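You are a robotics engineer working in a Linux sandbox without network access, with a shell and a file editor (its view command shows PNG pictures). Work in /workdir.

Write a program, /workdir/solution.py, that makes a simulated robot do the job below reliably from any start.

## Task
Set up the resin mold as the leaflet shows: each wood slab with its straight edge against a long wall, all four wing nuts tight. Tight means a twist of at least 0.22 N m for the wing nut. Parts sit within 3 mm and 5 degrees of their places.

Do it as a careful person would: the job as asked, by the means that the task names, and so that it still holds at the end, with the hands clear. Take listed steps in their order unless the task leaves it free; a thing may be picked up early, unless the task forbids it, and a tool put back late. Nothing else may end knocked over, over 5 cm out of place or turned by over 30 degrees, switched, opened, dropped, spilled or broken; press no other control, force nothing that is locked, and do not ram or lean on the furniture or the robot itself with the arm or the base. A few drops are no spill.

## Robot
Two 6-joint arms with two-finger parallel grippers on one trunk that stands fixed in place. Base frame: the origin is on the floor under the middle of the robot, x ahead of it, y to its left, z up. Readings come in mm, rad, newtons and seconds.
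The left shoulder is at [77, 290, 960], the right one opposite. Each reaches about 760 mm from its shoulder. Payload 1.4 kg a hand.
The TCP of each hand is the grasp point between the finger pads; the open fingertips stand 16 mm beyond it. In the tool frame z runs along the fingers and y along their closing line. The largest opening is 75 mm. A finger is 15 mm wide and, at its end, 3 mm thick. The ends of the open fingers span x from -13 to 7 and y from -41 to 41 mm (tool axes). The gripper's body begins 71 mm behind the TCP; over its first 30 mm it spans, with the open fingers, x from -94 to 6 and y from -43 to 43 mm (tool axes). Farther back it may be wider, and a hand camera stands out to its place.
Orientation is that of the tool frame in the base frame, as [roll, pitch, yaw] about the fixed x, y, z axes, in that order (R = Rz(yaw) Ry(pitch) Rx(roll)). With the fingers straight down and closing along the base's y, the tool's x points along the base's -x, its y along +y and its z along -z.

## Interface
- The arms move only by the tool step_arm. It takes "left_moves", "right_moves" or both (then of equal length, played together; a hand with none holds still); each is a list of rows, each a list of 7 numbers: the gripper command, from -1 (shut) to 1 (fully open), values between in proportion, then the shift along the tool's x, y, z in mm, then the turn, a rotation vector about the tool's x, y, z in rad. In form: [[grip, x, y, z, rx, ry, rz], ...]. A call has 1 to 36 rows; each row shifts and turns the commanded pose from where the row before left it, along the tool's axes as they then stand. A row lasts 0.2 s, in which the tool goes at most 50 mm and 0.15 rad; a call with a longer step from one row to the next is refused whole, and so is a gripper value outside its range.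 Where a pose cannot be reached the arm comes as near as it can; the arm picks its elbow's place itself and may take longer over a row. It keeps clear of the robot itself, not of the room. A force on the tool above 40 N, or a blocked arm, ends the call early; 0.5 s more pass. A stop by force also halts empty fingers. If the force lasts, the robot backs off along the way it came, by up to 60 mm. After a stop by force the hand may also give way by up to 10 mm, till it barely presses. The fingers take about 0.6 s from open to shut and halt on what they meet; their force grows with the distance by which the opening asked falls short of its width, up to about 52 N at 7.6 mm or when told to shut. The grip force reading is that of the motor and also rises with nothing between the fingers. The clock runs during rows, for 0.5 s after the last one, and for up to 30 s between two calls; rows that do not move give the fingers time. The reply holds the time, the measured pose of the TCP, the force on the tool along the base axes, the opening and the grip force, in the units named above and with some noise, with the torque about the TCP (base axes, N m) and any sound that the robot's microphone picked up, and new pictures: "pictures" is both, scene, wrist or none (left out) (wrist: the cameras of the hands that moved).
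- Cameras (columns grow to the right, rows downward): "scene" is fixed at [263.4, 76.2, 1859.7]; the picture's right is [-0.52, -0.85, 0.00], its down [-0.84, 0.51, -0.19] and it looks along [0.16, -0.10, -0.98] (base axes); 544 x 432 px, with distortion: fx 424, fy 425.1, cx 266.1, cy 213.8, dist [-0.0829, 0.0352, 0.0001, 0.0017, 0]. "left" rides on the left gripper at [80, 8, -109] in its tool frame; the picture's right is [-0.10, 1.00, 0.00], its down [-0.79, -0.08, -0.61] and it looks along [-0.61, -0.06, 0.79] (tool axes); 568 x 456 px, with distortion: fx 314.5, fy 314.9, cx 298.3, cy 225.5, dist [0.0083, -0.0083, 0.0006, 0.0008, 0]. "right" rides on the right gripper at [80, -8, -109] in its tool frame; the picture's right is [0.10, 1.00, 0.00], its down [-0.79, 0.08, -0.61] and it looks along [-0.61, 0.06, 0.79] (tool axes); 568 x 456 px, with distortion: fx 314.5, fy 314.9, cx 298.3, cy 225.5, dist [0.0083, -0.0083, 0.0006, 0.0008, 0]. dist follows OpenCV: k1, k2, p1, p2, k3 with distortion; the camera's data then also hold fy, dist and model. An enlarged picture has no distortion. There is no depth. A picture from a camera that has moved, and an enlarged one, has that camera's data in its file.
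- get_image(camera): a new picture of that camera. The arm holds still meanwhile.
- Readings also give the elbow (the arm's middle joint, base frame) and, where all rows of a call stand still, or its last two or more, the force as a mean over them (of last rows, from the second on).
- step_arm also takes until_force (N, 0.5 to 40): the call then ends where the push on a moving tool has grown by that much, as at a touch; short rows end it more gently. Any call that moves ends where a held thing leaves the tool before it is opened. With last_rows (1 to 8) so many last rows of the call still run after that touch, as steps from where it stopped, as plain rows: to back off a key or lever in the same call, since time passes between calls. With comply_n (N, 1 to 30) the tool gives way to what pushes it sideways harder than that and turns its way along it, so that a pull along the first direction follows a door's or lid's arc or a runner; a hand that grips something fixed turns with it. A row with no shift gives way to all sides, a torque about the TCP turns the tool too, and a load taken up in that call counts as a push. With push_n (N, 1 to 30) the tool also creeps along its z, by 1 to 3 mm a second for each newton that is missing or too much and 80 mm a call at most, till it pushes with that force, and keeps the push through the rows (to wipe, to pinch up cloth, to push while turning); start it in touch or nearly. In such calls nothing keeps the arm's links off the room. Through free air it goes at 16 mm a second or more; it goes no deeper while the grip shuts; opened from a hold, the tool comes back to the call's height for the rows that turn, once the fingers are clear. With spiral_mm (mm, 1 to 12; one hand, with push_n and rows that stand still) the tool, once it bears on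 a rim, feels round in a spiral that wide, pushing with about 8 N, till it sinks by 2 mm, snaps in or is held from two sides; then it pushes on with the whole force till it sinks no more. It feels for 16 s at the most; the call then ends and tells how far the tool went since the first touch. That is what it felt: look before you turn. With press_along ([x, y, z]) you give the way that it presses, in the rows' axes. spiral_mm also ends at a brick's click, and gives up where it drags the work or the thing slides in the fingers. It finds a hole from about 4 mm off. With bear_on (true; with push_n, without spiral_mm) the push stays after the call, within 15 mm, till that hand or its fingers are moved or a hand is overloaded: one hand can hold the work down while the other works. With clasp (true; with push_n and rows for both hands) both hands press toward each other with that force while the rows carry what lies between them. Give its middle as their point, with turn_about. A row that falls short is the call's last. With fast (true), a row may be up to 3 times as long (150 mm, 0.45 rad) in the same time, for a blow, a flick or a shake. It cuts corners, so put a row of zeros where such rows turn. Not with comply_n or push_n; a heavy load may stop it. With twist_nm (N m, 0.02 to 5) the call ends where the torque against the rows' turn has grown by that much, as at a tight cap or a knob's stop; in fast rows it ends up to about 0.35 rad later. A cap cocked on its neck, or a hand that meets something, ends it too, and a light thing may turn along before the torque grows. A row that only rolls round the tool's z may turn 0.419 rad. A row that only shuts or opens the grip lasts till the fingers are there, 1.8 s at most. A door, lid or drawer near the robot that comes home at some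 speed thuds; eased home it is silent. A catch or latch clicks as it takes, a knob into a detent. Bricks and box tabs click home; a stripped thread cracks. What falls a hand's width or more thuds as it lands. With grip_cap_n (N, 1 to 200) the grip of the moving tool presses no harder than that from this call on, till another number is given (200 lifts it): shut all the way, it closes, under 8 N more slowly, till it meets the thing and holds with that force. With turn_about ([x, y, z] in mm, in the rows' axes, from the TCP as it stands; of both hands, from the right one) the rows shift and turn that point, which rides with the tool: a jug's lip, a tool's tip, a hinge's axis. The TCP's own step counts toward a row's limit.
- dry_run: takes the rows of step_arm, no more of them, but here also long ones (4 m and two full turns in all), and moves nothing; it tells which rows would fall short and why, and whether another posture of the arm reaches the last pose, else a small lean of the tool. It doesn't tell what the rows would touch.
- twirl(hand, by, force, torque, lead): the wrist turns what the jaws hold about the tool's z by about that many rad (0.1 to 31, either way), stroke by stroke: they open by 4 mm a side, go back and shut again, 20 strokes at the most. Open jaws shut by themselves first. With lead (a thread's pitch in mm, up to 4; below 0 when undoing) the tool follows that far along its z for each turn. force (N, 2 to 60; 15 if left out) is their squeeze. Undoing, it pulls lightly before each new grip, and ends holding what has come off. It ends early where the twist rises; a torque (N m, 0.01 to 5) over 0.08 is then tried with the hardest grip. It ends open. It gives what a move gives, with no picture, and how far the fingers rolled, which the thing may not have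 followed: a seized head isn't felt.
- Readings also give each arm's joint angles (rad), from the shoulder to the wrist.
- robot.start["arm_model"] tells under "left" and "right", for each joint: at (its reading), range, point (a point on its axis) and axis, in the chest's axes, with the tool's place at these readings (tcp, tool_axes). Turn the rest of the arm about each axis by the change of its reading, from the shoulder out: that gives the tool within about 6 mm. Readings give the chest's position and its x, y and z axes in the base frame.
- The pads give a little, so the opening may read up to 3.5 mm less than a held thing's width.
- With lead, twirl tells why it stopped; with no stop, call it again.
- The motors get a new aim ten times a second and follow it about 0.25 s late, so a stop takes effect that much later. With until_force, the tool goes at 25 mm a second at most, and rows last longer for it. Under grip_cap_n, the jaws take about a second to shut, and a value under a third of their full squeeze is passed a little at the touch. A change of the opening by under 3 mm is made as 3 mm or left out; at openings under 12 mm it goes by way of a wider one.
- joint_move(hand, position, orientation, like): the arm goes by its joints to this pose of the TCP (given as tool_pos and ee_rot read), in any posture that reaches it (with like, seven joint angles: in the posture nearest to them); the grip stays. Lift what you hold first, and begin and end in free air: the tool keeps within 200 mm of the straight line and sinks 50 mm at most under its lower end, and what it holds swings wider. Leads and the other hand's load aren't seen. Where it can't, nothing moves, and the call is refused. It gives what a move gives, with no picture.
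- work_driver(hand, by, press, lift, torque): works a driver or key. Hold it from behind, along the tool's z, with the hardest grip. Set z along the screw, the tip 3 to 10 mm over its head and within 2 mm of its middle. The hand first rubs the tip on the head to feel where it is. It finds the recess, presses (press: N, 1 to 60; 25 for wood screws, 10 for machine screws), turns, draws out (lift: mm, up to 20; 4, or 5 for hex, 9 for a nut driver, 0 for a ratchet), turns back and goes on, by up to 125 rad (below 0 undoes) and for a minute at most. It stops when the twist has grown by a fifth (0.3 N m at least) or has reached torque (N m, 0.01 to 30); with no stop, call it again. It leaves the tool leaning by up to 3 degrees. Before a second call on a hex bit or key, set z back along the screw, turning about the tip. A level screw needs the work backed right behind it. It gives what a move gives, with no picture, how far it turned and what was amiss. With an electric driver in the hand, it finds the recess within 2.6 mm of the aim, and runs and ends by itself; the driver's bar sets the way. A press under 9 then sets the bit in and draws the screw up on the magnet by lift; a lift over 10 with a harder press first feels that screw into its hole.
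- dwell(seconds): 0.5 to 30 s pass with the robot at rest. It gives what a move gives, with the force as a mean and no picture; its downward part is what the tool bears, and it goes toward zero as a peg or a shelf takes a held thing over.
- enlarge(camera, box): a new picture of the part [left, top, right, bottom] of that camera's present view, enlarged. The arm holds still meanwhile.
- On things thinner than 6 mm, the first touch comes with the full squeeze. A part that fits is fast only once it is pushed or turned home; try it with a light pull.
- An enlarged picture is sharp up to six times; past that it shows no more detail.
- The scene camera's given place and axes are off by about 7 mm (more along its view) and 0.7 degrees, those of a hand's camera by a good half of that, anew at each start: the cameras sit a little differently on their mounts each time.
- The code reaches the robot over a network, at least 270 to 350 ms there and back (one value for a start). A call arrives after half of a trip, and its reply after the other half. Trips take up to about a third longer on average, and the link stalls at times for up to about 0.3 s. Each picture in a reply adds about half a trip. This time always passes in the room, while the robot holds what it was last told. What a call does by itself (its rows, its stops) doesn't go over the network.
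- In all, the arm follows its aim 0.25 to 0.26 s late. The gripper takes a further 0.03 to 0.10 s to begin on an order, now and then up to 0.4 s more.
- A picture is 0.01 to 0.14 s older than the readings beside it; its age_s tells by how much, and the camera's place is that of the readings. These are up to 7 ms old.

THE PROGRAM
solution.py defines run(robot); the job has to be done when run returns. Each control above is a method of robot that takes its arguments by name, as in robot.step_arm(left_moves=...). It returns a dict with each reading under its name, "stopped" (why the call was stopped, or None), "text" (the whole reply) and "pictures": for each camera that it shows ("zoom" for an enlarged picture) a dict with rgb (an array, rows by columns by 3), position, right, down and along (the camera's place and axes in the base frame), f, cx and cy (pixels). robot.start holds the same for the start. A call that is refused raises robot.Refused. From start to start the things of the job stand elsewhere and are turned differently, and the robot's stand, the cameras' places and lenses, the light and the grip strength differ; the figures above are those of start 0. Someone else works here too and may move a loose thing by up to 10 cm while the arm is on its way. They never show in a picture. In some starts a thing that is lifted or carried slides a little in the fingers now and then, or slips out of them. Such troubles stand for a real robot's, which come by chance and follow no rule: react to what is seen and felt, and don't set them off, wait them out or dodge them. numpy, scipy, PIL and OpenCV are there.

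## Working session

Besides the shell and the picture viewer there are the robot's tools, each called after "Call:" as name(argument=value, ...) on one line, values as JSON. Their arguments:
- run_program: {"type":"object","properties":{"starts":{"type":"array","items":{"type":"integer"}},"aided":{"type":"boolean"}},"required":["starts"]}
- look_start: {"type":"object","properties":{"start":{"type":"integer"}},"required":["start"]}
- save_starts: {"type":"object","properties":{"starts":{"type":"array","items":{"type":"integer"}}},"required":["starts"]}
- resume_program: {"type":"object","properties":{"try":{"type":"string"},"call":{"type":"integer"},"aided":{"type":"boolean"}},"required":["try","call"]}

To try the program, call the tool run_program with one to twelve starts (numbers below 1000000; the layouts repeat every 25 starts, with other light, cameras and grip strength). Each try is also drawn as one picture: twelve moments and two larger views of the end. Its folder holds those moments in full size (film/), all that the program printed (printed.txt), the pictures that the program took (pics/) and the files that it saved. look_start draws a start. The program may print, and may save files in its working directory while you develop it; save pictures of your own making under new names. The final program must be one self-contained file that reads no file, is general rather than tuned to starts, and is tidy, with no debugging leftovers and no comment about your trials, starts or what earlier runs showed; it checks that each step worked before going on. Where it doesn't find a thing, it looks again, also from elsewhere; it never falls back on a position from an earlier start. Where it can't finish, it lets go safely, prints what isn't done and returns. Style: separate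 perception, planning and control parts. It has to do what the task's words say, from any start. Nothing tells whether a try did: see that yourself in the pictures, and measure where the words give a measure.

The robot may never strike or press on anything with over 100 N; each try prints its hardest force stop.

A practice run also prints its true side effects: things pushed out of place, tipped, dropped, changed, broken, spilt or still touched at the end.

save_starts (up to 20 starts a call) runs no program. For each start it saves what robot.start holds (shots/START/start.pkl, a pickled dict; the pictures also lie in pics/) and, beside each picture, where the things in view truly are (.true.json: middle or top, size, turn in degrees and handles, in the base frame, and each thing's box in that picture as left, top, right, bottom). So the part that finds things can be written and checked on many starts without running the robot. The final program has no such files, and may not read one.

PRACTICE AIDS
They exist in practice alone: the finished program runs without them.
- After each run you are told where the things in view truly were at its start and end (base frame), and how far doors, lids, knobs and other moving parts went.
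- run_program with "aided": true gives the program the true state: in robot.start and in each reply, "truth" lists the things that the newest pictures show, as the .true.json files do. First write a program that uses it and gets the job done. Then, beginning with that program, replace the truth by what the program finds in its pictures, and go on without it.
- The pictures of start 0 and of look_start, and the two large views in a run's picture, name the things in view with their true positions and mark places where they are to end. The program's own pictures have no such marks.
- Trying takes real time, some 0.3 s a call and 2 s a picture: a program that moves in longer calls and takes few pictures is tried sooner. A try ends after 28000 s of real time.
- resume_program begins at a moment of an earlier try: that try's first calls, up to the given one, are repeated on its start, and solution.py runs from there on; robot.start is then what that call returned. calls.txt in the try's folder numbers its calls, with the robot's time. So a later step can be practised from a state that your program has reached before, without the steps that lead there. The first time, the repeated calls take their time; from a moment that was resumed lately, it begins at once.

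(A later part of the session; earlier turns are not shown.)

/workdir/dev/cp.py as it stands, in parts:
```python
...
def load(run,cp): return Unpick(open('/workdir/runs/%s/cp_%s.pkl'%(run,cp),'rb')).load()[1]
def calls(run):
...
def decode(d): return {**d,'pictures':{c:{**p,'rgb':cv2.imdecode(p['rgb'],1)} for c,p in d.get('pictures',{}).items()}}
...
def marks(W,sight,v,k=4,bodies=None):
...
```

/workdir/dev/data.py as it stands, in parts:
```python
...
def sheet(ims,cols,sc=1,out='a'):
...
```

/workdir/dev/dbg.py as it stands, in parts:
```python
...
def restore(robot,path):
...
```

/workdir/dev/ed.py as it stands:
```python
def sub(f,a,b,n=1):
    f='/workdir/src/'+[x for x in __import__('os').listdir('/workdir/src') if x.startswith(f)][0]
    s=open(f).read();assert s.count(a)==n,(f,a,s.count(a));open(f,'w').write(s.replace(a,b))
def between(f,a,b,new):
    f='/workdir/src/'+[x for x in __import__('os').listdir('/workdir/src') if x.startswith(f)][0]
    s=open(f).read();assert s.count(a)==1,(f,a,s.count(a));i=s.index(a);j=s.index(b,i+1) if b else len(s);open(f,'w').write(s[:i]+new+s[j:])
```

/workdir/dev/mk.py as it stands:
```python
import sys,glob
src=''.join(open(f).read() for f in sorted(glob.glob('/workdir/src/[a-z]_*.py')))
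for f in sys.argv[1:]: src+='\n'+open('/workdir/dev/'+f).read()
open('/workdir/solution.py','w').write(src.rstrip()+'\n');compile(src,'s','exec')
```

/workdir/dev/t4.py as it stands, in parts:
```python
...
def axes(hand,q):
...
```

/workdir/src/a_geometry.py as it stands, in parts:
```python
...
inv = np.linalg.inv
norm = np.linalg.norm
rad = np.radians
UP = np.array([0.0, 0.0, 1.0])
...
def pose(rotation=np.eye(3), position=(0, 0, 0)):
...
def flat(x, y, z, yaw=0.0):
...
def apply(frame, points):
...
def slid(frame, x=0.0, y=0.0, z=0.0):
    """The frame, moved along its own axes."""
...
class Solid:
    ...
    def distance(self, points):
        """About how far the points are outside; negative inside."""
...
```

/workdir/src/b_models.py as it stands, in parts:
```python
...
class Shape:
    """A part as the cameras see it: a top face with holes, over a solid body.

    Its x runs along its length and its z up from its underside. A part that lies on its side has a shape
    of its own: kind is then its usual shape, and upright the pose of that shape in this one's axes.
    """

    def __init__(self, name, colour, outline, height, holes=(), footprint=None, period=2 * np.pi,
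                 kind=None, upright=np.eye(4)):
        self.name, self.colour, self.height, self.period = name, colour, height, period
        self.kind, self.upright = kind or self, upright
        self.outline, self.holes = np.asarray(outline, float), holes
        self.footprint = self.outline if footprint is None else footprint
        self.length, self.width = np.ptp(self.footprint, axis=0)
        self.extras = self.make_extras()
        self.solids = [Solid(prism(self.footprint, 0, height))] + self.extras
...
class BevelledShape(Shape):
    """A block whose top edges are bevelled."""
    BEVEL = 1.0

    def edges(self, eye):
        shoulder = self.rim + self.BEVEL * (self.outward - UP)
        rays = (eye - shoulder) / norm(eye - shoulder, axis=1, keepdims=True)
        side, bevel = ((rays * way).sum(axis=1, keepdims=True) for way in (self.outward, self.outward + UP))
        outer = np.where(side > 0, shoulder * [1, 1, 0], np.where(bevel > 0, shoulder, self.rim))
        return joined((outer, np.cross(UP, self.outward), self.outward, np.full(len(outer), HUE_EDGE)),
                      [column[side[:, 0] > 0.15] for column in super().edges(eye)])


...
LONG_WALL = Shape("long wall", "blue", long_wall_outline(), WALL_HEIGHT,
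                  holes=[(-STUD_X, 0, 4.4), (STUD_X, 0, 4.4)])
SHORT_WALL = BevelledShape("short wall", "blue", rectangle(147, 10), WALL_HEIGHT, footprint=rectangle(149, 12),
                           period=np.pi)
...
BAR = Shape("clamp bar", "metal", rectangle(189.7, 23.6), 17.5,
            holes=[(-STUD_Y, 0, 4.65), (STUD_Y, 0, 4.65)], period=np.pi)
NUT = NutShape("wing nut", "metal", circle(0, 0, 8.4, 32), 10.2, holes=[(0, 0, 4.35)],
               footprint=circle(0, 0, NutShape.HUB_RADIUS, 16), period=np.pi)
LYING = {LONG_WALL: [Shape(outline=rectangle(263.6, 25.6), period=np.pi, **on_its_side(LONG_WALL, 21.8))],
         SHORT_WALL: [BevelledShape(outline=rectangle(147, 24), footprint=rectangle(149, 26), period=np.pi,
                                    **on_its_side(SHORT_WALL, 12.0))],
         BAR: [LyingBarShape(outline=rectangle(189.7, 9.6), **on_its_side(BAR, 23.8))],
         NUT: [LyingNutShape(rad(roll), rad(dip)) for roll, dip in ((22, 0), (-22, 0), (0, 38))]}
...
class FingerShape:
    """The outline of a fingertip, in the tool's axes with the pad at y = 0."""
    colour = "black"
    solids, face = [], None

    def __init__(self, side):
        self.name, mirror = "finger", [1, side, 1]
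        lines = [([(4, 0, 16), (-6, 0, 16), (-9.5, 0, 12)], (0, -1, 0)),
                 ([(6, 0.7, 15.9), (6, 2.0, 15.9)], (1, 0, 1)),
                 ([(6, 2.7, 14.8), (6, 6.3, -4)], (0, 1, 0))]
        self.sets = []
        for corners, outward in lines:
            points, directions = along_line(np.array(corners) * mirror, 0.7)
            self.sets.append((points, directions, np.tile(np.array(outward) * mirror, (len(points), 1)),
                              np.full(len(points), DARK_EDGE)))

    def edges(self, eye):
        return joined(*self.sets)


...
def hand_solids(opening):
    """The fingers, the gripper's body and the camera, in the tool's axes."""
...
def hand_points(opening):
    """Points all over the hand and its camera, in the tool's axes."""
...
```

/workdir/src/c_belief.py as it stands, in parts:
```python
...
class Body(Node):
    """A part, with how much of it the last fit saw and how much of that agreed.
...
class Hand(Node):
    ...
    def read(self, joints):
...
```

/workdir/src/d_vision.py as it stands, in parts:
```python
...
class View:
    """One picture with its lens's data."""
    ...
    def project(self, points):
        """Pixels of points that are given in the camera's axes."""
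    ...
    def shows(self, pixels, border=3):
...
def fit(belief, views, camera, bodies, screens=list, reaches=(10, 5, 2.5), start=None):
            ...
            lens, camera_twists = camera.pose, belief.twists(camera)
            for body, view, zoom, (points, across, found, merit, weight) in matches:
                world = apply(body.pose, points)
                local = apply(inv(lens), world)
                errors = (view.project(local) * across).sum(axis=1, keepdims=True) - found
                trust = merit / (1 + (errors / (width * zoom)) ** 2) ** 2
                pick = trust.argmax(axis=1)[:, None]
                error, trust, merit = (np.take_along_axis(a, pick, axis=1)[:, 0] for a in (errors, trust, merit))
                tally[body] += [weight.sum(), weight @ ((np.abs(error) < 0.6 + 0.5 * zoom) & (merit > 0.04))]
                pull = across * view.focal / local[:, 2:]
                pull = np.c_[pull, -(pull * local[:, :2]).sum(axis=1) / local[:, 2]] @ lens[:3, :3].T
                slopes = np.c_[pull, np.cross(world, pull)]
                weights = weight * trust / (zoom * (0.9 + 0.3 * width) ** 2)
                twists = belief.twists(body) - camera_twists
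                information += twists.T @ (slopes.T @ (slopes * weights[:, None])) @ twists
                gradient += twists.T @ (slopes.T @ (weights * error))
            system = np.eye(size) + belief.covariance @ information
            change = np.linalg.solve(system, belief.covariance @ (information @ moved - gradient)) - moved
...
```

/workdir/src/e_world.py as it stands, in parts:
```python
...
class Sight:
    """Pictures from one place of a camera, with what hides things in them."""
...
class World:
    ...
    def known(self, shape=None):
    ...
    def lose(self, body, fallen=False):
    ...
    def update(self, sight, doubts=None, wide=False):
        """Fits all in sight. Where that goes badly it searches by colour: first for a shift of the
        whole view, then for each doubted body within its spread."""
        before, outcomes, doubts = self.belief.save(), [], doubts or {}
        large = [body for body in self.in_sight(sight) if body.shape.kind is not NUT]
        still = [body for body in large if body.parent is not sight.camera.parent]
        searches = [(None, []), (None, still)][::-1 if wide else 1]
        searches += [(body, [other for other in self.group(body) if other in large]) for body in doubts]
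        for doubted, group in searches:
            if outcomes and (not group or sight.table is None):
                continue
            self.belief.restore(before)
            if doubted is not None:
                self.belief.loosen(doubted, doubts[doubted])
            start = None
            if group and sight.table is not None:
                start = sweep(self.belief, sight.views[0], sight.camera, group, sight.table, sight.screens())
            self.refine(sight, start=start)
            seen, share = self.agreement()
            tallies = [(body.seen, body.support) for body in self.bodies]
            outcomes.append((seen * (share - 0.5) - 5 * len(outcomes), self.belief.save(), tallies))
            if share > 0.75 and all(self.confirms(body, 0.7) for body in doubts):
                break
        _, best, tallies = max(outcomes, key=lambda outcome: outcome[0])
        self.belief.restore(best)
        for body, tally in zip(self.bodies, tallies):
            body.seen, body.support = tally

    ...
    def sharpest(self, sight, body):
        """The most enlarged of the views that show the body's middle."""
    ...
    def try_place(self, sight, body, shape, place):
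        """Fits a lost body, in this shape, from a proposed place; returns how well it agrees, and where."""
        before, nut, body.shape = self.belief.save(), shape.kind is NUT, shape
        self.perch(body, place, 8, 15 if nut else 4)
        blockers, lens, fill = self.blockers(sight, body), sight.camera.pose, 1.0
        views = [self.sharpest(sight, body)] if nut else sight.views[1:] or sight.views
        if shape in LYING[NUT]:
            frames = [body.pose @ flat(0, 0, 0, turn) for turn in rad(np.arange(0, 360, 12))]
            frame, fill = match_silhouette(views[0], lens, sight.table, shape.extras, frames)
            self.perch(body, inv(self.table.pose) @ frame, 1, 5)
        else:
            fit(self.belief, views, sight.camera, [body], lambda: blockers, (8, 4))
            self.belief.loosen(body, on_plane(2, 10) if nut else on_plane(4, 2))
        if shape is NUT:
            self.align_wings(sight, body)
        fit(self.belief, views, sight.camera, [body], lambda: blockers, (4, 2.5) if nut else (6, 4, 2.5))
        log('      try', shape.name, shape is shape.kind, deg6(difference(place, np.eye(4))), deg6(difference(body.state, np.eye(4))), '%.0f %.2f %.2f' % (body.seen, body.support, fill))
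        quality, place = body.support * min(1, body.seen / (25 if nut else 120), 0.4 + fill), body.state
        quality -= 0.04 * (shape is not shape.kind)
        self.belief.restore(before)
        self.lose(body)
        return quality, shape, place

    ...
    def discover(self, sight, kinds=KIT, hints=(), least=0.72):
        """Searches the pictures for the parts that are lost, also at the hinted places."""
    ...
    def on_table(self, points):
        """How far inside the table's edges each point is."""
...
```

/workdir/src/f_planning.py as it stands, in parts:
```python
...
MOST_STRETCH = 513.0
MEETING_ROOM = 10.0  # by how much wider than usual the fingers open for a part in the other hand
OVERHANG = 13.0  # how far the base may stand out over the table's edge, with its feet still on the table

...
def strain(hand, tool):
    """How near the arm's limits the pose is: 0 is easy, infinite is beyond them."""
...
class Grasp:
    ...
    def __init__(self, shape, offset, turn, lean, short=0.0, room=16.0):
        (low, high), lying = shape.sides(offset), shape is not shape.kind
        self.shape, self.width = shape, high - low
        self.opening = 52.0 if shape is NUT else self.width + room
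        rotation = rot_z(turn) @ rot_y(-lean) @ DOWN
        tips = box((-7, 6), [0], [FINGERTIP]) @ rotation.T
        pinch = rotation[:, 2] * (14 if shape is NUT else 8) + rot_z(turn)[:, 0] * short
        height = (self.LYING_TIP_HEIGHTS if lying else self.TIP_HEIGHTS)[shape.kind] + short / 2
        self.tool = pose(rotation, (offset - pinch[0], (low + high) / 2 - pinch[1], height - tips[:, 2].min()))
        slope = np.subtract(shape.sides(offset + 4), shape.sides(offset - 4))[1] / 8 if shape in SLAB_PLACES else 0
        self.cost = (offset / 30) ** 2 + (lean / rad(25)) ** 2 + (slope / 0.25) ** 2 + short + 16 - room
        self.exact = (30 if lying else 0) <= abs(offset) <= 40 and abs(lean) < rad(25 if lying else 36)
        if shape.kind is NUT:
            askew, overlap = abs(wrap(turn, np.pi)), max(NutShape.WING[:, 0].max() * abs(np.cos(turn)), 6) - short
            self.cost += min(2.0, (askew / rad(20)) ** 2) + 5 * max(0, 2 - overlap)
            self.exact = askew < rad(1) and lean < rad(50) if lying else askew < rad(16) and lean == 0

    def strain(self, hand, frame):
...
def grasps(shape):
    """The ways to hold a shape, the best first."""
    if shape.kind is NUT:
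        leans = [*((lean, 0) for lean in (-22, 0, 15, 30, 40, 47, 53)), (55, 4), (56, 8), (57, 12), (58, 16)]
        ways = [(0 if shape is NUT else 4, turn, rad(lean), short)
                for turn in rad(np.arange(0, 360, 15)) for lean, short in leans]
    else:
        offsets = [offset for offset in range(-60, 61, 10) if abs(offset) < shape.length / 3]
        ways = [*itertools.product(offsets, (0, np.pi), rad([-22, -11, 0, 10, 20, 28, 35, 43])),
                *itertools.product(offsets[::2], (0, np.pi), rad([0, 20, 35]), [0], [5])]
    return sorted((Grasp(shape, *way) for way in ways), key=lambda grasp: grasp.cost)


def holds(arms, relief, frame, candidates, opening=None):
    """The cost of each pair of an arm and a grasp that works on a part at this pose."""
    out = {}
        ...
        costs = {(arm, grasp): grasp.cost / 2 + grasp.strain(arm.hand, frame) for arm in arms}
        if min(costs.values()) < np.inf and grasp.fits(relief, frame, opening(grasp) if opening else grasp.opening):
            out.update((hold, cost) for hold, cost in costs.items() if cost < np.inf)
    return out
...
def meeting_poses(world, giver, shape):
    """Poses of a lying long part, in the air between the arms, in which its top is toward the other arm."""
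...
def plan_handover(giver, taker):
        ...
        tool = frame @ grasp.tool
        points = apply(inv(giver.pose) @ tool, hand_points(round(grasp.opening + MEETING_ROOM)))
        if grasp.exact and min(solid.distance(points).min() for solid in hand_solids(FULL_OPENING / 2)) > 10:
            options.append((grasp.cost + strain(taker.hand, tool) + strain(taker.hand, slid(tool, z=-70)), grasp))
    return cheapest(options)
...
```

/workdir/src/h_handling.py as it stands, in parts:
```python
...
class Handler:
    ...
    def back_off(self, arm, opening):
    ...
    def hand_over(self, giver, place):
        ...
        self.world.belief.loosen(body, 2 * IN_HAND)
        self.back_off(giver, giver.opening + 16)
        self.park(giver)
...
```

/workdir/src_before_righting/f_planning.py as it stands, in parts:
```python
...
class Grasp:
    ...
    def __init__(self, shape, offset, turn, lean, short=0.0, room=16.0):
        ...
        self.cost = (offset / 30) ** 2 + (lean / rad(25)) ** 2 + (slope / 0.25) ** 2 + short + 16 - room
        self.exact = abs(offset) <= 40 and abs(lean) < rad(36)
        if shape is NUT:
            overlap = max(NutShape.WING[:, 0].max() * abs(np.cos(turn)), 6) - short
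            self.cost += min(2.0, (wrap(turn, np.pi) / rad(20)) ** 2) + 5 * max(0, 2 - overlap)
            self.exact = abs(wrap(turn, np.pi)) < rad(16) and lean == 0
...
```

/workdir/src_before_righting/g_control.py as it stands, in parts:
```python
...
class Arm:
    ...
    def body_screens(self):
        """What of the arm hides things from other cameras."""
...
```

```bash
cd /workdir && cat > /tmp/g2.py <<'EOF'
exec(open('/workdir/dev/cp.py').read())
def log(*a): print(*a)
run='026_start13';C=calls(run)
def sight_at(J,n):
    i=n
    while C[i][0]=='enlarge': i-=1
    screens=[s for a in J.arms for s in a.body_screens()]
    return Sight(J.rig.scene_camera,[View(list(decode(C[k][2])['pictures'].values())[0]) for k in range(i,n+1)],lambda:list(screens))
J=load(run,'s79');W=J.world;s=sight_at(J,79)
W.discover(s,[SHORT_WALL],least=.5)
ims=[]
for b in W.known(SHORT_WALL):
    v=W.sharpest(s,b);p=v.project(apply(inv(s.camera.pose),b.pose[:3,3]));k=3
    ims.append(cv2.getRectSubPix(marks(W,s,v,k,[b]),(500,500),tuple(map(float,p*k))))
v=s.views[0];b=Body(NUT,None,flat(555,-332,740));v=W.sharpest(s,b);p=v.project(apply(inv(s.camera.pose),b.pose[:3,3]));k=5
ims.append(cv2.getRectSubPix(cv2.resize(v.rgb.astype(np.uint8),None,fx=k,fy=k,interpolation=cv2.INTER_CUBIC),(500,500),tuple(map(float,p*k))))
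print(W.outline.tolist(),W.on_table([b.pose[:3,3]]),[(v.focal[0],v.shows(v.project(apply(inv(s.camera.pose),b.pose[:3,3])))) for v in s.views])
sheet(ims,3,.9,'a')
EOF
python /tmp/g2.py | grep -v -E " 0\.[0-3][0-9] 1.00" | cut -c1-400
```

```text
      try short wall True [368.  60.   0.   0.   0. 156.] [368.6  59.5  -0.    0.    0.  156.2] 102 0.73 1.00
      try short wall True [370. -40.   0.   0.   0. 159.] [371.2 -40.5  -0.    0.    0.  157.7] 101 0.68 1.00
      try short wall False [374. -40.   0.   0.   0. 156.] [378.1 -37.3   0.   -0.    0.  157.7] 113 0.55 1.00
      try short wall False [372.  58.   0.   0.   0. 156.] [375.7  63.9  -0.    0.    0.  157. ] 114 0.51 1.00
   found short wall True 0.62 [368.6  59.5  -0.    0.    0.  156.2] False
   found short wall True 0.58 [371.2 -40.5  -0.    0.    0.  157.7] False
[[884.0, -222.0], [880.0, 600.0], [878.0, 718.0], [876.0, 732.0], [854.0, 738.0], [802.0, 752.0], [648.0, 752.0], [284.0, 750.0], [280.0, 746.0], [278.0, 672.0], [278.0, 610.0], [284.0, -226.0], [286.0, -344.0], [288.0, -346.0], [822.0, -346.0], [878.0, -344.0], [882.0, -340.0], [884.0, -334.0]] [14.] [(np.float64(537.9), np.True_), (np.float64(1339.5), np.False_), (np.float64(1369.0), np.True_), 
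```

View /workdir/view/a.png

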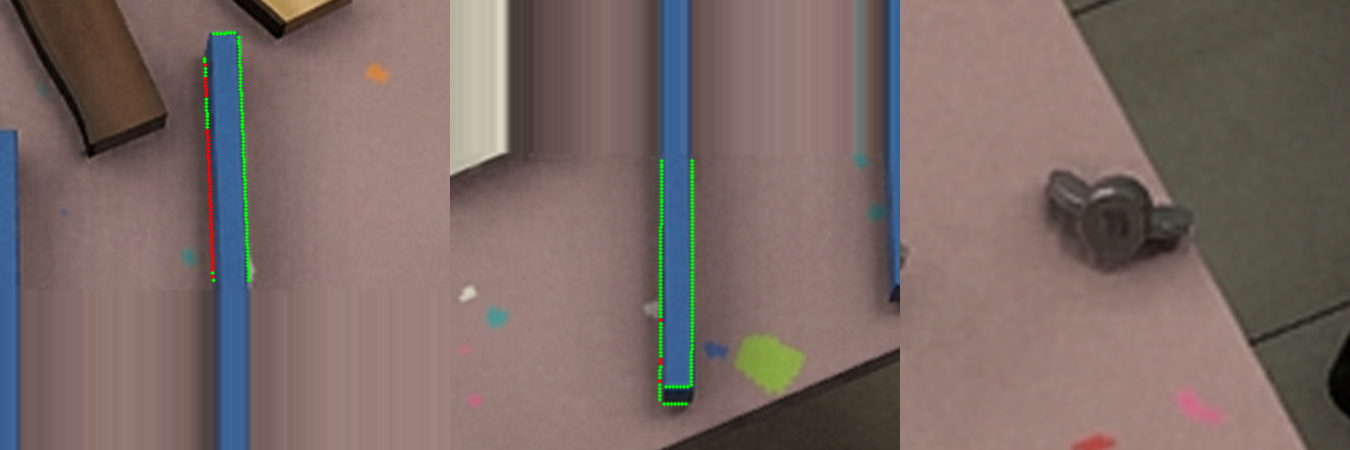

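```bash
cd /workdir && python - <<'EOF'
exec(open('dev/ed.py').read())
sub('b_','''        rays = (eye - shoulder) / norm(eye - shoulder, axis=1, keepdims=True)
        side, bevel = ((rays * way).sum(axis=1, keepdims=True) for way in (self.outward, self.outward + UP))
        outer = np.where(side > 0, shoulder * [1, 1, 0], np.where(bevel > 0, shoulder, self.rim))
''','''        distance = norm(eye - shoulder, axis=1, keepdims=True)
        side, bevel = (((eye - shoulder) / distance * way).sum(axis=1, keepdims=True)
                       for way in (self.outward, self.outward + UP))
        blurred = side * self.height < 0.003 * distance  # so narrow a side shows as one edge
        foot = shoulder * np.where(blurred, [1, 1, 0.5], [1, 1, 0])
        outer = np.where(side > 0, foot, np.where(bevel > 0, shoulder, self.rim))
''')
between('e_',"        quality, place = body.support * min(1","        self.belief.restore(before)\n        self.lose(body)",'''        quality = body.support * min(1, body.seen / min(0.35 * len(shape.rim) + 4, 120), 0.4 + fill)
        quality, place = quality - 0.04 * (shape is not shape.kind) - 0.12 * (nut and place[2, 3] > 3), body.state
''')
sub('f_','''        ways = [*itertools.product(offsets, (0, np.pi), rad([-22, -11, 0, 10, 20, 28, 35, 43])),
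''','''        ends = [side * (shape.length / 2 - inset) for side in (-1, 1) for inset in (12, 35)]
        ways = [*itertools.product(offsets, (0, np.pi), rad([-22, -11, 0, 10, 20, 28, 35, 43])),
                *itertools.product(ends, (0, np.pi), rad([0, 20, 35])),
''')
EOF
python /tmp/g2.py | grep -E "found" | cut -c1-400; cat > /tmp/g1.py <<'EOF'
exec(open('/workdir/dev/cp.py').read())
J=load('026_start13','s160');W=J.world
giver,taker=J.arms
for shape in (LYING[BAR][0],LYING[LONG_WALL][0],LYING[SHORT_WALL][0]):
  for g in [g for g in grasps(shape) if g.exact and g.opening-g.width>10]:
    for M in meeting_poses(W,giver,shape)[:1]:
        tool=M@g.tool
        if strain(giver.hand,tool)==np.inf: continue
        frame=M@shape.upright;out=[]
        for t in grasps(shape.kind):
            tt=frame@t.tool;pts=apply(inv(tool)@tt,hand_points(round(t.opening+4)))
            s=strain(taker.hand,tt)+strain(taker.hand,slid(tt,z=-70))
            gap=min(so.distance(pts).min() for so in hand_solids(round(g.width+10)))
            if s<np.inf and t.opening-t.width>10 and gap>9: out.append((round(float(t.cost+s),1),int(t.tool[0,3]),round(np.degrees(np.arcsin(t.tool[0,2]))),round(gap)))
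        print(shape.name,round(g.tool[0,3]),round(np.degrees(np.arcsin(g.tool[0,2]))),sorted(out)[:2])
EOF
python /tmp/g1.py
```

```text
   found short wall True 0.79 [368.4  59.1  -0.    0.    0.  157.1] False
   found short wall True 0.68 [371.1 -40.7  -0.    0.    0.  157.5] False
clamp bar -30 0 [(0.6, 21, -10, 10), (0.8, 12, -20, 10)]
clamp bar 30 0 [(1.8, -40, 0, 9), (2.0, -41, 11, 11)]
clamp bar -29 -10 [(1.1, 22, -20, 11), (1.2, 31, -10, 11)]
clamp bar 31 -10 [(0.6, -21, 11, 11), (1.0, -30, 0, 14)]
clamp bar -32 11 [(0.6, 21, -10, 12), (0.8, 12, -20, 13)]
clamp bar 28 11 [(5.3, 63, -28, 9), (5.9, 64, -35, 12)]
clamp bar -27 -20 [(1.6, 32, -20, 12), (1.7, 23, -28, 12)]
clamp bar 33 -20 [(0.3, -11, 11, 12), (0.4, -20, 0, 16)]
clamp bar -33 22 [(0.3, 11, -10, 10), (0.6, 21, -10, 16)]
clamp bar 27 22 [(5.3, 63, -28, 11), (5.9, 64, -35, 14)]
clamp bar -40 0 [(0.3, 11, -10, 10), (0.6, 2, -20, 10)]
clamp bar 40 0 [(1.0, -30, 0, 9), (1.2, -31, 11, 11)]
clamp bar -39 -10 [(0.6, 21, -10, 11), (0.8, 12, -20, 11)]
clamp bar 41 -10 [(0.3, -11, 11, 11), (0.4, -20, 0, 14)]
clamp bar -42 11 [(0.3, 11, -10, 12), (0.4, 20, 0, 11)]
clamp bar 38 11 [(8.3, 85, -20, 14), (9.6, 87, -35, 23)]
clamp bar -37 -20 [(1.1, 22, -20, 12), (1.2, 31, -10, 11)]
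clamp bar 43 -20 [(0.1, -10, 0, 16), (0.2, -1, 11, 12)]
clamp bar -43 22 [(0.2, 1, -10, 10), (0.3, 11, -10, 16)]
clamp bar 37 22 [(8.3, 85, -20, 17), (9.6, 87, -35, 25)]
long wall -30 0 [(1.1, 22, -20, 13), (1.2, 31, -10, 11)]
long wall 30 0 [(3.3, -51, 11, 10), (4.0, -60, 0, 9)]
long wall -29 -10 [(1.6, 32, -20, 13), (1.7, 23, -28, 13)]
long wall 31 -10 [(0.6, -21, 11, 10), (1.0, -30, 0, 11)]
long wall -32 11 [(0.8, 12, -20, 10), (1.1, 22, -20, 16)]
long wall 28 11 [(6.0, 64, -35, 11), (7.0, 65, -43, 15)]
long wall -27 -20 [(1.6, 32, -20, 11), (1.7, 23, -28, 10)]
long wall 33 -20 [(0.3, -11, 11, 11), (0.4, -20, 0, 14)]
long wall -33 22 [(0.6, 21, -10, 12), (0.8, 12, -20, 12)]
long wall 27 22 [(5.3, 63, -28, 10), (6.0, 64, -35, 13)]
long wall -40 0 [(0.6, 21, -10, 11), (0.8, 12, -20, 13)]
long wall 40 0 [(2.0, -41, 11, 10), (2.8, -50, 0, 9)]
long wall -39 -10 [(1.1, 22, -20, 13), (1.2, 31, -10, 11)]
long wall 41 -10 [(0.3, -11, 11, 10), (0.4, -20, 0, 11)]
long wall -42 11 [(0.6, 2, -20, 10), (0.6, 21, -10, 13)]
long wall 38 11 [(10.4, -96, 0, 17), (11.1, 99, -20, 21)]
long wall -37 -20 [(1.1, 22, -20, 11), (1.4, 13, -28, 10)]
long wall 43 -20 [(0.1, -10, 0, 14), (0.2, -1, 11, 11)]
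long wall -43 22 [(0.3, 11, -10, 12), (0.6, 2, -20, 12)]
long wall 37 22 [(11.1, 99, -20, 23), (12.4, 101, -35, 31)]
short wall -30 0 [(1.1, 22, -20, 13), (1.2, 31, -10, 12)]
short wall 30 0 [(1.2, -31, 11, 11), (1.7, -39, 0, 10)]
short wall -29 -10 [(1.1, 22, -20, 11), (1.2, 31, -10, 10)]
short wall 31 -10 [(0.4, -20, 0, 9), (0.6, -21, 11, 14)]
short wall -32 11 [(0.6, 21, -10, 11), (0.8, 12, -20, 11)]
short wall 28 11 [(6.3, 67, -35, 13)]
short wall -27 -20 [(1.6, 32, -20, 13), (1.7, 23, -28, 13)]
short wall 33 -20 [(0.1, -10, 0, 10), (0.3, -11, 11, 15)]
short wall -40 0 [(0.6, 21, -10, 11), (0.8, 12, -20, 13)]
short wall 40 0 [(0.6, -21, 11, 10), (1.0, -30, 0, 10)]
short wall -33 22 [(0.6, 21, -10, 12), (0.8, 12, -20, 12)]
short wall 27 22 [(6.3, 67, -35, 14)]
short wall -40 0 [(0.6, 21, -10, 12), (0.8, 12, -20, 13)]
short wall 40 0 [(0.6, -21, 11, 11), (1.0, -30, 0, 11)]
short wall -39 -10 [(0.6, 21, -10, 10), (0.8, 12, -20, 11)]
short wall 41 -10 [(0.1, -10, 0, 9), (0.3, -11, 11, 14)]
short wall -42 11 [(0.3, 11, -10, 11), (0.6, 2, -20, 11)]
short wall 38 11 []
short wall -37 -20 [(1.1, 22, -20, 13), (1.2, 31, -10, 11)]
short wall 42 -20 [(0.0, 0, 0, 10), (0.1, -10, 0, 17)]
short wall -37 -20 [(1.1, 22, -20, 13), (1.2, 31, -10, 12)]
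short wall 43 -20 [(0.0, 0, 0, 10), (0.1, -10, 0, 17)]
short wall -43 22 [(0.3, 11, -10, 12), (0.4, 20, 0, 10)]
short wall 37 22 []
```

```bash
cd /workdir && python - <<'EOF'
exec(open('dev/ed.py').read())
sub('f_','''MEETING_ROOM = 10.0  # by how much wider than usual the fingers open for a part in the other hand
''','')
between('f_',"        points = apply(inv(giver.pose) @ tool","            options.append((grasp.cost + strain(taker",'''        points = apply(inv(giver.pose) @ tool, hand_points(round(grasp.opening)))
        if min(solid.distance(points).min() for solid in hand_solids(round(giver.opening + 10))) > 9:
''')
sub('f_','''        self.exact = (30 if lying else 0) <= abs(offset) <= 40 and abs(lean) < rad(25 if lying else 36)
''','''        self.exact = abs(offset) <= 40 and abs(lean) < rad(36)
        if lying:
            self.exact &= abs(offset) >= 30 and offset * rotation[0, 2] < 0.1
''')
sub('h_','grasp.opening + MEETING_ROOM','grasp.opening',2)
sub('h_','self.back_off(giver, giver.opening + 16)','self.back_off(giver, giver.opening + 10)')
EOF
sed -i 's/k=3$/k=4/; s/(500,500)/(600,600)/' /tmp/g2.py; python /tmp/g2.py | grep -E "try short wall True" | head -3 | cut -c1-400
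```

```text
      try short wall True [368.  60.   0.   0.   0. 156.] [368.4  59.1  -0.    0.    0.  157.1] 103 0.79 1.00
      try short wall True [370. -40.   0.   0.   0. 159.] [371.1 -40.7  -0.    0.    0.  157.5] 101 0.68 1.00
      try short wall True [454.  36.   0.   0.   0. 168.] [455.2  35.1   0.    0.    0.  167.1] 101 0.12 1.00
```

View /workdir/view/a.png

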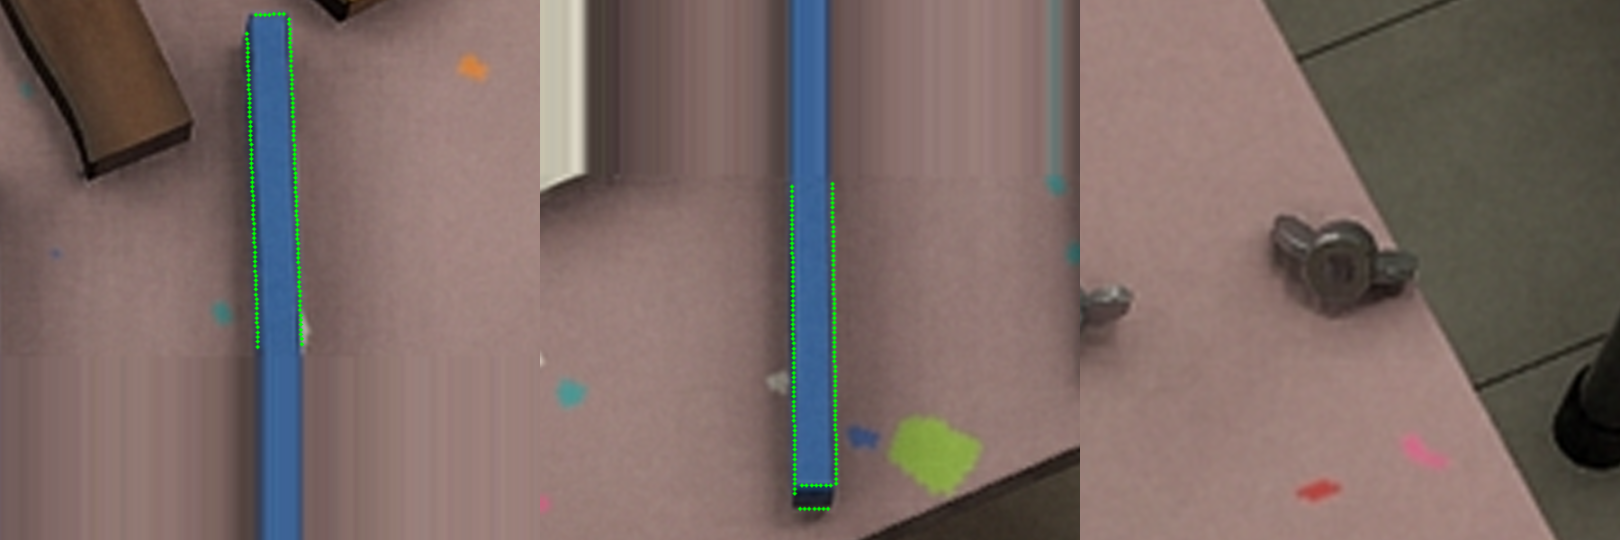

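```bash
cd /workdir && python - <<'EOF'
exec(open('dev/ed.py').read())
sub('b_','''upright the pose of that shape in this one's axes.
    """
''','''upright the pose of that shape in this one's axes.
    """
    slack = 0.6  # pixels by which an edge may show off its place
''')
sub('b_','''    BEVEL = 1.0
''','''    BEVEL, slack = 1.0, 1.3
''')
sub('b_','''    solids, face = [], None
''','''    solids, face, slack = [], None, 0.6
''')
sub('d_','''                tally[body] += [weight.sum(), weight @ ((np.abs(error) < 0.6 + 0.5 * zoom) & (merit > 0.04))]
''','''                agrees = (np.abs(error) < body.shape.slack + 0.5 * zoom) & (merit > 0.04)
                tally[body] += [weight.sum(), weight @ agrees]
''')
EOF
python /tmp/g2.py | grep -E "try short wall" | head -12 | cut -c1-400; python dev/mk.py dbg.py x12.py
```

```text
      try short wall True [368.  60.   0.   0.   0. 156.] [368.4  59.1  -0.    0.    0.  157.1] 103 0.98 1.00
      try short wall True [370. -40.   0.   0.   0. 159.] [371.1 -40.7  -0.    0.    0.  157.5] 101 1.00 1.00
      try short wall True [454.  36.   0.   0.   0. 168.] [455.2  35.1   0.    0.    0.  167.1] 101 0.17 1.00
      try short wall True [378.  70.   0.   0.   0. 141.] [373.   67.8  -0.    0.   -0.  148. ] 103 0.55 1.00
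      try short wall False [374. -40.   0.   0.   0. 156.] [378.2 -37.4  -0.    0.   -0.  157.7] 113 0.66 1.00
      try short wall False [372.  58.   0.   0.   0. 156.] [375.7  63.9  -0.    0.    0.  157. ] 114 0.68 1.00
      try short wall False [754. 518.   0.   0.   0. 123.] [753.7 517.1  -0.    0.   -0.  122.9] 141 0.06 1.00
      try short wall False [734. 598.   0.   0.   0.  93.] [741.7 598.5   0.    0.    0.   93.3] 146 0.10 1.00
```

Call:
resume_program(try="024_start13", call=229)

```text
start 13: the program ran to its end; ended at 1097 s after 185 calls; force stops 0; side effects: none; picture: runs/027_start13/film.png
truly, at the start (base frame, mm): long mold wall middle [499.0, 396.0, 753.0], turned -5.0 degrees; short mold wall middle [372.0, 279.0, 753.0], turned 7.0 degrees; walnut slab middle [527.0, -14.0, 749.0], turned -1.0 degrees; clamp bar middle [407.0, 540.0, 749.0], turned 91.0 degrees; long mold wall middle [533.0, 470.0, 753.0], turned 3.0 degrees; short mold wall middle [382.0, 54.0, 753.0], turned 4.0 degrees; maple slab middle [544.0, -100.0, 749.0], turned 4.0 degrees; clamp bar middle [468.0, 600.0, 749.0], turned 78.0 degrees; wing nut middle [357.0, -194.0, 750.0], turned 20.0 degrees; wing nut middle [508.0, -202.0, 750.0], turned 116.0 degrees; wing nut middle [494.0, -291.0, 750.0], turned -34.0 degrees; wing nut middle [570.0, -256.0, 750.0], turned -116.0 degrees; mold base middle [520.0, 200.0, 772.0], turned -90.0 degrees; mold leaflet middle [755.0, 178.0, 873.0], turned -91.0 degrees
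truly, at the end (base frame, mm): long mold wall middle [433.0, 369.0, 753.0], turned 0.0 degrees; short mold wall middle [372.0, -42.0, 753.0], turned -112.0 degrees; walnut slab middle [527.0, -14.0, 749.0], turned -1.0 degrees; clamp bar middle [369.0, -243.0, 749.0], turned -114.0 degrees; long mold wall middle [392.0, -142.0, 753.0], turned -23.0 degrees; short mold wall middle [371.0, 60.0, 753.0], turned 67.0 degrees; maple slab middle [544.0, -100.0, 749.0], turned 4.0 degrees; clamp bar middle [469.0, 607.0, 749.0], turned 81.0 degrees; wing nut middle [351.0, -192.0, 750.0], turned -69.0 degrees; wing nut middle [477.0, -224.0, 750.0], turned 88.0 degrees; wing nut middle [555.0, -332.0, 748.0], turned -133.0 degrees; wing nut middle [570.0, -256.0, 750.0], turned -116.0 degrees
short wall 2 lying 0 lost
short wall 1 lying 0 lost
short wall 0 lying 0 lost
wing nut 1 lying 1 lost
wing nut 0 lying 1 lost
long wall 1 lying 0 lost
long wall 1 lying 0 lost
long wall 0 lying 0 lost
clamp bar 1 lying 0 lost
clamp bar 1 lying 0 lost
clamp bar 0 lying 0 lost
```

```bash
cd /workdir && grep -E "plan|MISH|MISS|meet|down|shut|text|held" runs/027_start13/log.txt | cut -c1-100 | tail -32
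```

```text
 42   down [ 2.3  0.2  0.3  0.  -0.1  0.1]
 51 plan short wall left True 1.0 [347.   69.4] [380.   0.]
 55   shut 25.1 26.0
 56   held [-0.7  0.1 -1.4  0.  -0.5  0.1]
 60   meet [-0.5  0.9  1.8 -0.2 -0.3 -0.1] 22.7
 61   shut 11.0 12.0
 68   down [ 0.3  1.6  0.6  0.4 -0.1 -0.1]
 82 plan wing nut right True 0.8 [ 380.5 -190.5] [ 372. -190.]
 88   shut 35.2 36.0
 89   held [ 1.9 -0.2  0.4 -0.1  0.6 -0. ]
 92   down [-2.1 -1.6 -0.5 -0.2  0.6 -0.1]
106 plan long wall left False 15.8 [483.2 581.4] [438. 485.]
112   shut 25.5 25.6
113   held [-0.7  0.2 -0.6  0.2  0.5  0. ]
116   down [-2.7 -0.3  0.7 -0.   0.5  0.5]
119 plan long wall left True 1.0 [434.9 485.1] [380.   0.]
120   MISSING ['clamp bar']
123   shut 25.5 25.6
124   held [ 0.3 -0.1 -2.4 -0.  -0.9 -0.1]
128   meet [ 0.9  0.5  0.2 -0.3  0.3  0. ] 22.7
129   shut 21.6 21.6
136   down [-0.9 -0.3 -0.2 -0.1  0.1 -0. ]
145 plan clamp bar left False 3.0 [404.5 559.4] [394. 560.]
151   shut 9.9 9.6
152   held [-0.1 -0.2 -1.5 -0.3 -1.  -0. ]
155   down [-0.7 -0.7 -0.1 -0.1  0.3 -0.2]
158 plan clamp bar left True 1.0 [393.6 559.8] [380.   0.]
162   shut 9.9 9.6
163   held [-0.1 -0.  -3.7  0.3 -1.7 -0.3]
167   meet [ 2.1  1.7 -1.4  0.1 -0.2 -0.1] -59.8
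168   shut 23.3 23.6
175   down [-1.   0.3  2.   0.   0.  -0.1]
```

Call:
resume_program(try="024_start5", call=206)

```text
start 5: the program ran to its end; ended at 1076 s after 133 calls; force stops 0; side effects: none; picture: runs/028_start5/film.png
truly, at the start (base frame, mm): long mold wall middle [527.0, 362.0, 753.0], turned 0.0 degrees; short mold wall middle [417.0, 248.0, 753.0], turned 12.0 degrees; walnut slab middle [510.0, -50.0, 749.0], turned 172.0 degrees; clamp bar middle [541.0, 466.0, 749.0], turned -92.0 degrees; long mold wall middle [513.0, 414.0, 753.0], turned 2.0 degrees; short mold wall middle [432.0, 81.0, 753.0], turned -4.0 degrees; maple slab middle [562.0, -184.0, 749.0], turned -3.0 degrees; clamp bar middle [518.0, 597.0, 749.0], turned 37.0 degrees; wing nut middle [393.0, -197.0, 750.0], turned 13.0 degrees; wing nut middle [546.0, -284.0, 750.0], turned -96.0 degrees; wing nut middle [463.0, -272.0, 750.0], turned 141.0 degrees; wing nut middle [600.0, -275.0, 750.0], turned -52.0 degrees; mold base middle [570.0, 150.0, 772.0], turned -90.0 degrees
truly, at the end (base frame, mm): long mold wall middle [510.0, 268.0, 753.0], turned 17.0 degrees; short mold wall middle [376.0, 63.0, 753.0], turned -134.0 degrees; walnut slab middle [511.0, -61.0, 749.0], turned 174.0 degrees; clamp bar middle [400.0, -36.0, 759.0], turned -109.0 degrees; long mold wall middle [494.0, 289.0, 751.0], turned 17.0 degrees; short mold wall middle [425.0, 153.0, 753.0], turned 19.0 degrees; maple slab middle [562.0, -184.0, 749.0], turned -3.0 degrees; clamp bar middle [518.0, 596.0, 749.0], turned 38.0 degrees; wing nut middle [397.0, -202.0, 748.0], turned -22.0 degrees; wing nut middle [503.0, -285.0, 750.0], turned -113.0 degrees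; wing nut middle [376.0, -192.0, 753.0], turned -153.0 degrees; wing nut middle [600.0, -275.0, 750.0], turned -52.0 degrees
short wall 1 lying 0 lost
short wall 0 lying 0 lost
wing nut 0 lying 1 lost
long wall 1 lying 0 lost
long wall 1 lying 0 lost
long wall 1 lying 1 lost
long wall 2 lying 0 lost
long wall 2 lying 0 lost
long wall 2 lying 0 lost
long wall 2 lying 0 lost
long wall 2 lying 0 lost
long wall 2 lying 0 lost
long wall 2 lying 0 lost
clamp bar 1 lying 0 lost
clamp bar 0 lying 0 lost
```

Call:
resume_program(try="024_start0", call=238)

```text
start 0: the program ran to its end; ended at 936 s after 131 calls; force stops 0; side effects: none; picture: runs/029_start0/film.png
truly, at the start (base frame, mm): long mold wall middle [564.0, 175.0, 753.0], turned 1.0 degrees; short mold wall middle [365.0, 108.0, 753.0], turned 4.0 degrees; walnut slab middle [578.0, -194.0, 749.0], turned -5.0 degrees; clamp bar middle [507.0, 347.0, 749.0], turned 84.0 degrees; long mold wall middle [618.0, 266.0, 753.0], turned 1.0 degrees; short mold wall middle [414.0, -144.0, 753.0], turned -11.0 degrees; maple slab middle [502.0, -312.0, 749.0], turned -2.0 degrees; clamp bar middle [569.0, 426.0, 749.0], turned -103.0 degrees; wing nut middle [392.0, -433.0, 750.0], turned -129.0 degrees; wing nut middle [446.0, -442.0, 750.0], turned 84.0 degrees; wing nut middle [490.0, -385.0, 750.0], turned 96.0 degrees; wing nut middle [709.0, -273.0, 750.0], turned 104.0 degrees; mold base middle [570.0, 0.0, 772.0], turned -90.0 degrees
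truly, at the end (base frame, mm): long mold wall middle [554.0, 198.0, 753.0], turned 1.0 degrees; short mold wall middle [420.0, 137.0, 753.0], turned 11.0 degrees; walnut slab middle [557.0, -218.0, 749.0], turned -23.0 degrees; clamp bar middle [465.0, 349.0, 749.0], turned 82.0 degrees; long mold wall middle [701.0, 284.0, 753.0], turned 1.0 degrees; short mold wall middle [379.0, -40.0, 753.0], turned -45.0 degrees; maple slab middle [502.0, -312.0, 749.0], turned -2.0 degrees; clamp bar middle [569.0, 426.0, 749.0], turned -103.0 degrees; wing nut middle [377.0, -451.0, 750.0], turned 174.0 degrees; wing nut middle [425.0, -446.0, 750.0], turned 78.0 degrees; wing nut middle [442.0, -427.0, 750.0], turned 69.0 degrees; wing nut middle [727.0, -277.0, 748.0], turned 91.0 degrees
short wall 1 lying 0 lost
short wall 1 lying 0 lost
short wall 1 lying 0 lost
short wall 1 lying 0 lost
short wall 0 lying 0 lost
wing nut 1 lying 0 lost
wing nut 1 lying 0 lost
wing nut 1 lying 0 lost
wing nut 1 lying 0 lost
wing nut 1 lying 0 lost
wing nut 1 lying 0 lost
wing nut 1 lying 0 lost
wing nut 1 lying 0 lost
wing nut 1 lying 0 lost
long wall 0 lying 0 lost
clamp bar 0 lying 0 lost
```

Call:
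resume_program(try="024_start3", call=227)

```text
start 3: the program ran to its end; ended at 955 s after 94 calls; force stops 0; side effects: none; picture: runs/030_start3/film.png
truly, at the start (base frame, mm): long mold wall middle [510.0, 288.0, 753.0], turned -3.0 degrees; short mold wall middle [390.0, 180.0, 753.0], turned 156.0 degrees; walnut slab middle [572.0, -106.0, 749.0], turned 1.0 degrees; clamp bar middle [495.0, 410.0, 749.0], turned -78.0 degrees; long mold wall middle [592.0, 339.0, 753.0], turned -178.0 degrees; short mold wall middle [393.0, -35.0, 753.0], turned 24.0 degrees; maple slab middle [478.0, -180.0, 749.0], turned 3.0 degrees; clamp bar middle [623.0, 556.0, 749.0], turned -70.0 degrees; wing nut middle [378.0, -272.0, 750.0], turned -79.0 degrees; wing nut middle [485.0, -332.0, 750.0], turned 52.0 degrees; wing nut middle [615.0, -331.0, 750.0], turned 86.0 degrees; wing nut middle [699.0, -241.0, 750.0], turned -97.0 degrees
truly, at the end (base frame, mm): 
short wall 1 lying 0 lost
short wall 0 lying 0 lost
wing nut 1 lying 0 lost
wing nut 0 lying 1 lost
long wall 1 lying 0 lost
long wall 0 lying 1 lost
clamp bar 0 lying 0 lost
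```

```bash
cd /workdir && for r in 028_start5 029_start0 030_start3; do echo == $r; grep -E "plan|MISH|MISS|meet|down|shut|text|raked|survey" runs/$r/log.txt | cut -c1-100 | uniq -f1 | head -42; done
```

```text
== 028_start5
  6 survey lost ['wing nut']
 18 plan short wall left True 1.0 [441.  297.9] [380.   0.]
 22   shut 25.2 26.0
 27   meet [ 0.8 -0.7 -2.9 -0.4 -0.1 -0.1] -31.5
 28   shut 11.2 12.0
 35   down [ 0.3 -1.5 -0.1 -0.3 -0.   0.2]
 42 survey lost ['wing nut']
 56   raked [ -1.1 -94.5   0. ] 0.6
 60 survey lost ['wing nut']
 69   raked [-12.3 -70.2   0. ] 0.5
 73 survey lost ['long wall', 'wing nut']
 73 plan long wall left True 1.0 [474. 277.] [380.   0.]
 77 MISHAP the fingers did not get down
 84 survey lost ['wing nut']
 84 MISHAP the long wall is out of reach
 87 survey lost ['wing nut']
 87 MISHAP the long wall is out of reach
 90 survey lost ['wing nut']
 90 MISHAP the long wall is out of reach
 93 survey lost ['wing nut']
 93 MISHAP the long wall is out of reach
 96 survey lost ['wing nut']
 96 MISHAP the long wall is out of reach
 99 survey lost ['wing nut']
 99 MISHAP the long wall is out of reach
102 survey lost ['wing nut']
102 MISHAP the long wall is out of reach
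105 survey lost ['wing nut']
105 plan clamp bar left True 1.3 [494.3 538.1] [380.   0.]
111   shut 9.7 9.6
113   MISSING ['walnut slab']
116   meet [ 0.4 -0.8  0.4 -0.1 -0.1 -0.1] -21.5
117   shut 23.4 23.6
125   down [ 0.9  1.3 16.3  0.5 -0.2 -0. ]
132 survey lost ['wing nut']
== 029_start0
  8 survey lost []
 20 plan short wall right True 1.0 [ 445.6 -176.5] [380.   0.]
 26   shut 25.4 26.0
 31   meet [ 1.  -1.5  1.6  0.  -0.4  0. ] -22.7
 32   shut 10.9 12.0
 39   down [ 0.2 -1.5  0.7 -0.1 -0.1  0.3]
 48 survey lost []
 48 plan short wall right True 1.0 [374.2  -3.8] [380.   0.]
 49 MISHAP the short wall is not where it was
 52 plan short wall right True 1.0 [404.7  -8.1] [380.   0.]
 57   shut 11.3 26.0
 57 MISHAP the fingers did not close on the short wall
 66 survey lost []
 66 plan short wall right True 1.0 [403.  -32.5] [380.   0.]
 72   shut 25.0 26.0
 77   meet [-0.8  1.1 -1.5  0.4  0.   0.1] 31.5
 78   shut 10.9 12.0
 85   down [-2.6 -0.4 -0.3 -0.4  0.7  0.1]
 94 survey lost []
 94 plan walnut slab right False 3.8 [ 582.1 -193.8] [ 562. -215.]
 98   shut 47.6 47.6
102   down [-1.7  0.5 -1.2  0.1  0.3  0.4]
105 MISHAP the wing nut is out of reach
== 030_start3
  7 survey lost ['wing nut', 'wing nut']
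 19 plan short wall right True 1.0 [ 429.5 -116.2] [380.   0.]
 23   shut 25.9 26.0
 28   meet [ 0.9  0.2 -0.1 -0.1  0.1 -0.1] -32.7
 29   shut 11.2 12.0
 36   down [-0.5  2.2 -0.5  0.2  0.2  0.3]
 44 survey lost []
 44 plan wing nut right True 2.6 [ 531.7 -289.4] [ 564. -315.]
 50   shut 0.0 36.0
 50 MISHAP the fingers did not close on the wing nut
 58 survey lost ['wing nut']
 62 survey lost []
 62 plan long wall left True 1.6 [589.8 381.6] [380.   0.]
 68   shut 25.5 25.6
 73   meet [ 0.7 -1.3 -0.6 -0.1  0.  -0. ] -21.5
 74   shut 21.7 21.6
 81   down [-0.1  0.5  0.4  0.1  0.2  0.2]
 89 survey lost ['long wall']
```

```bash
cd /workdir && ls runs/028_start5/film | tail -4; python - <<'EOF'
import cv2,numpy as np
ims=[cv2.imread(f'/workdir/runs/{r}/film.png')[600:1000,68:572] for r in ('028_start5','029_start0','030_start3')]
cv2.imwrite('/workdir/view/a.png',np.hstack(ims))
EOF
```

```text
08_939s.png
09_972s.png
10_1000s.png
11_1076s.png
```

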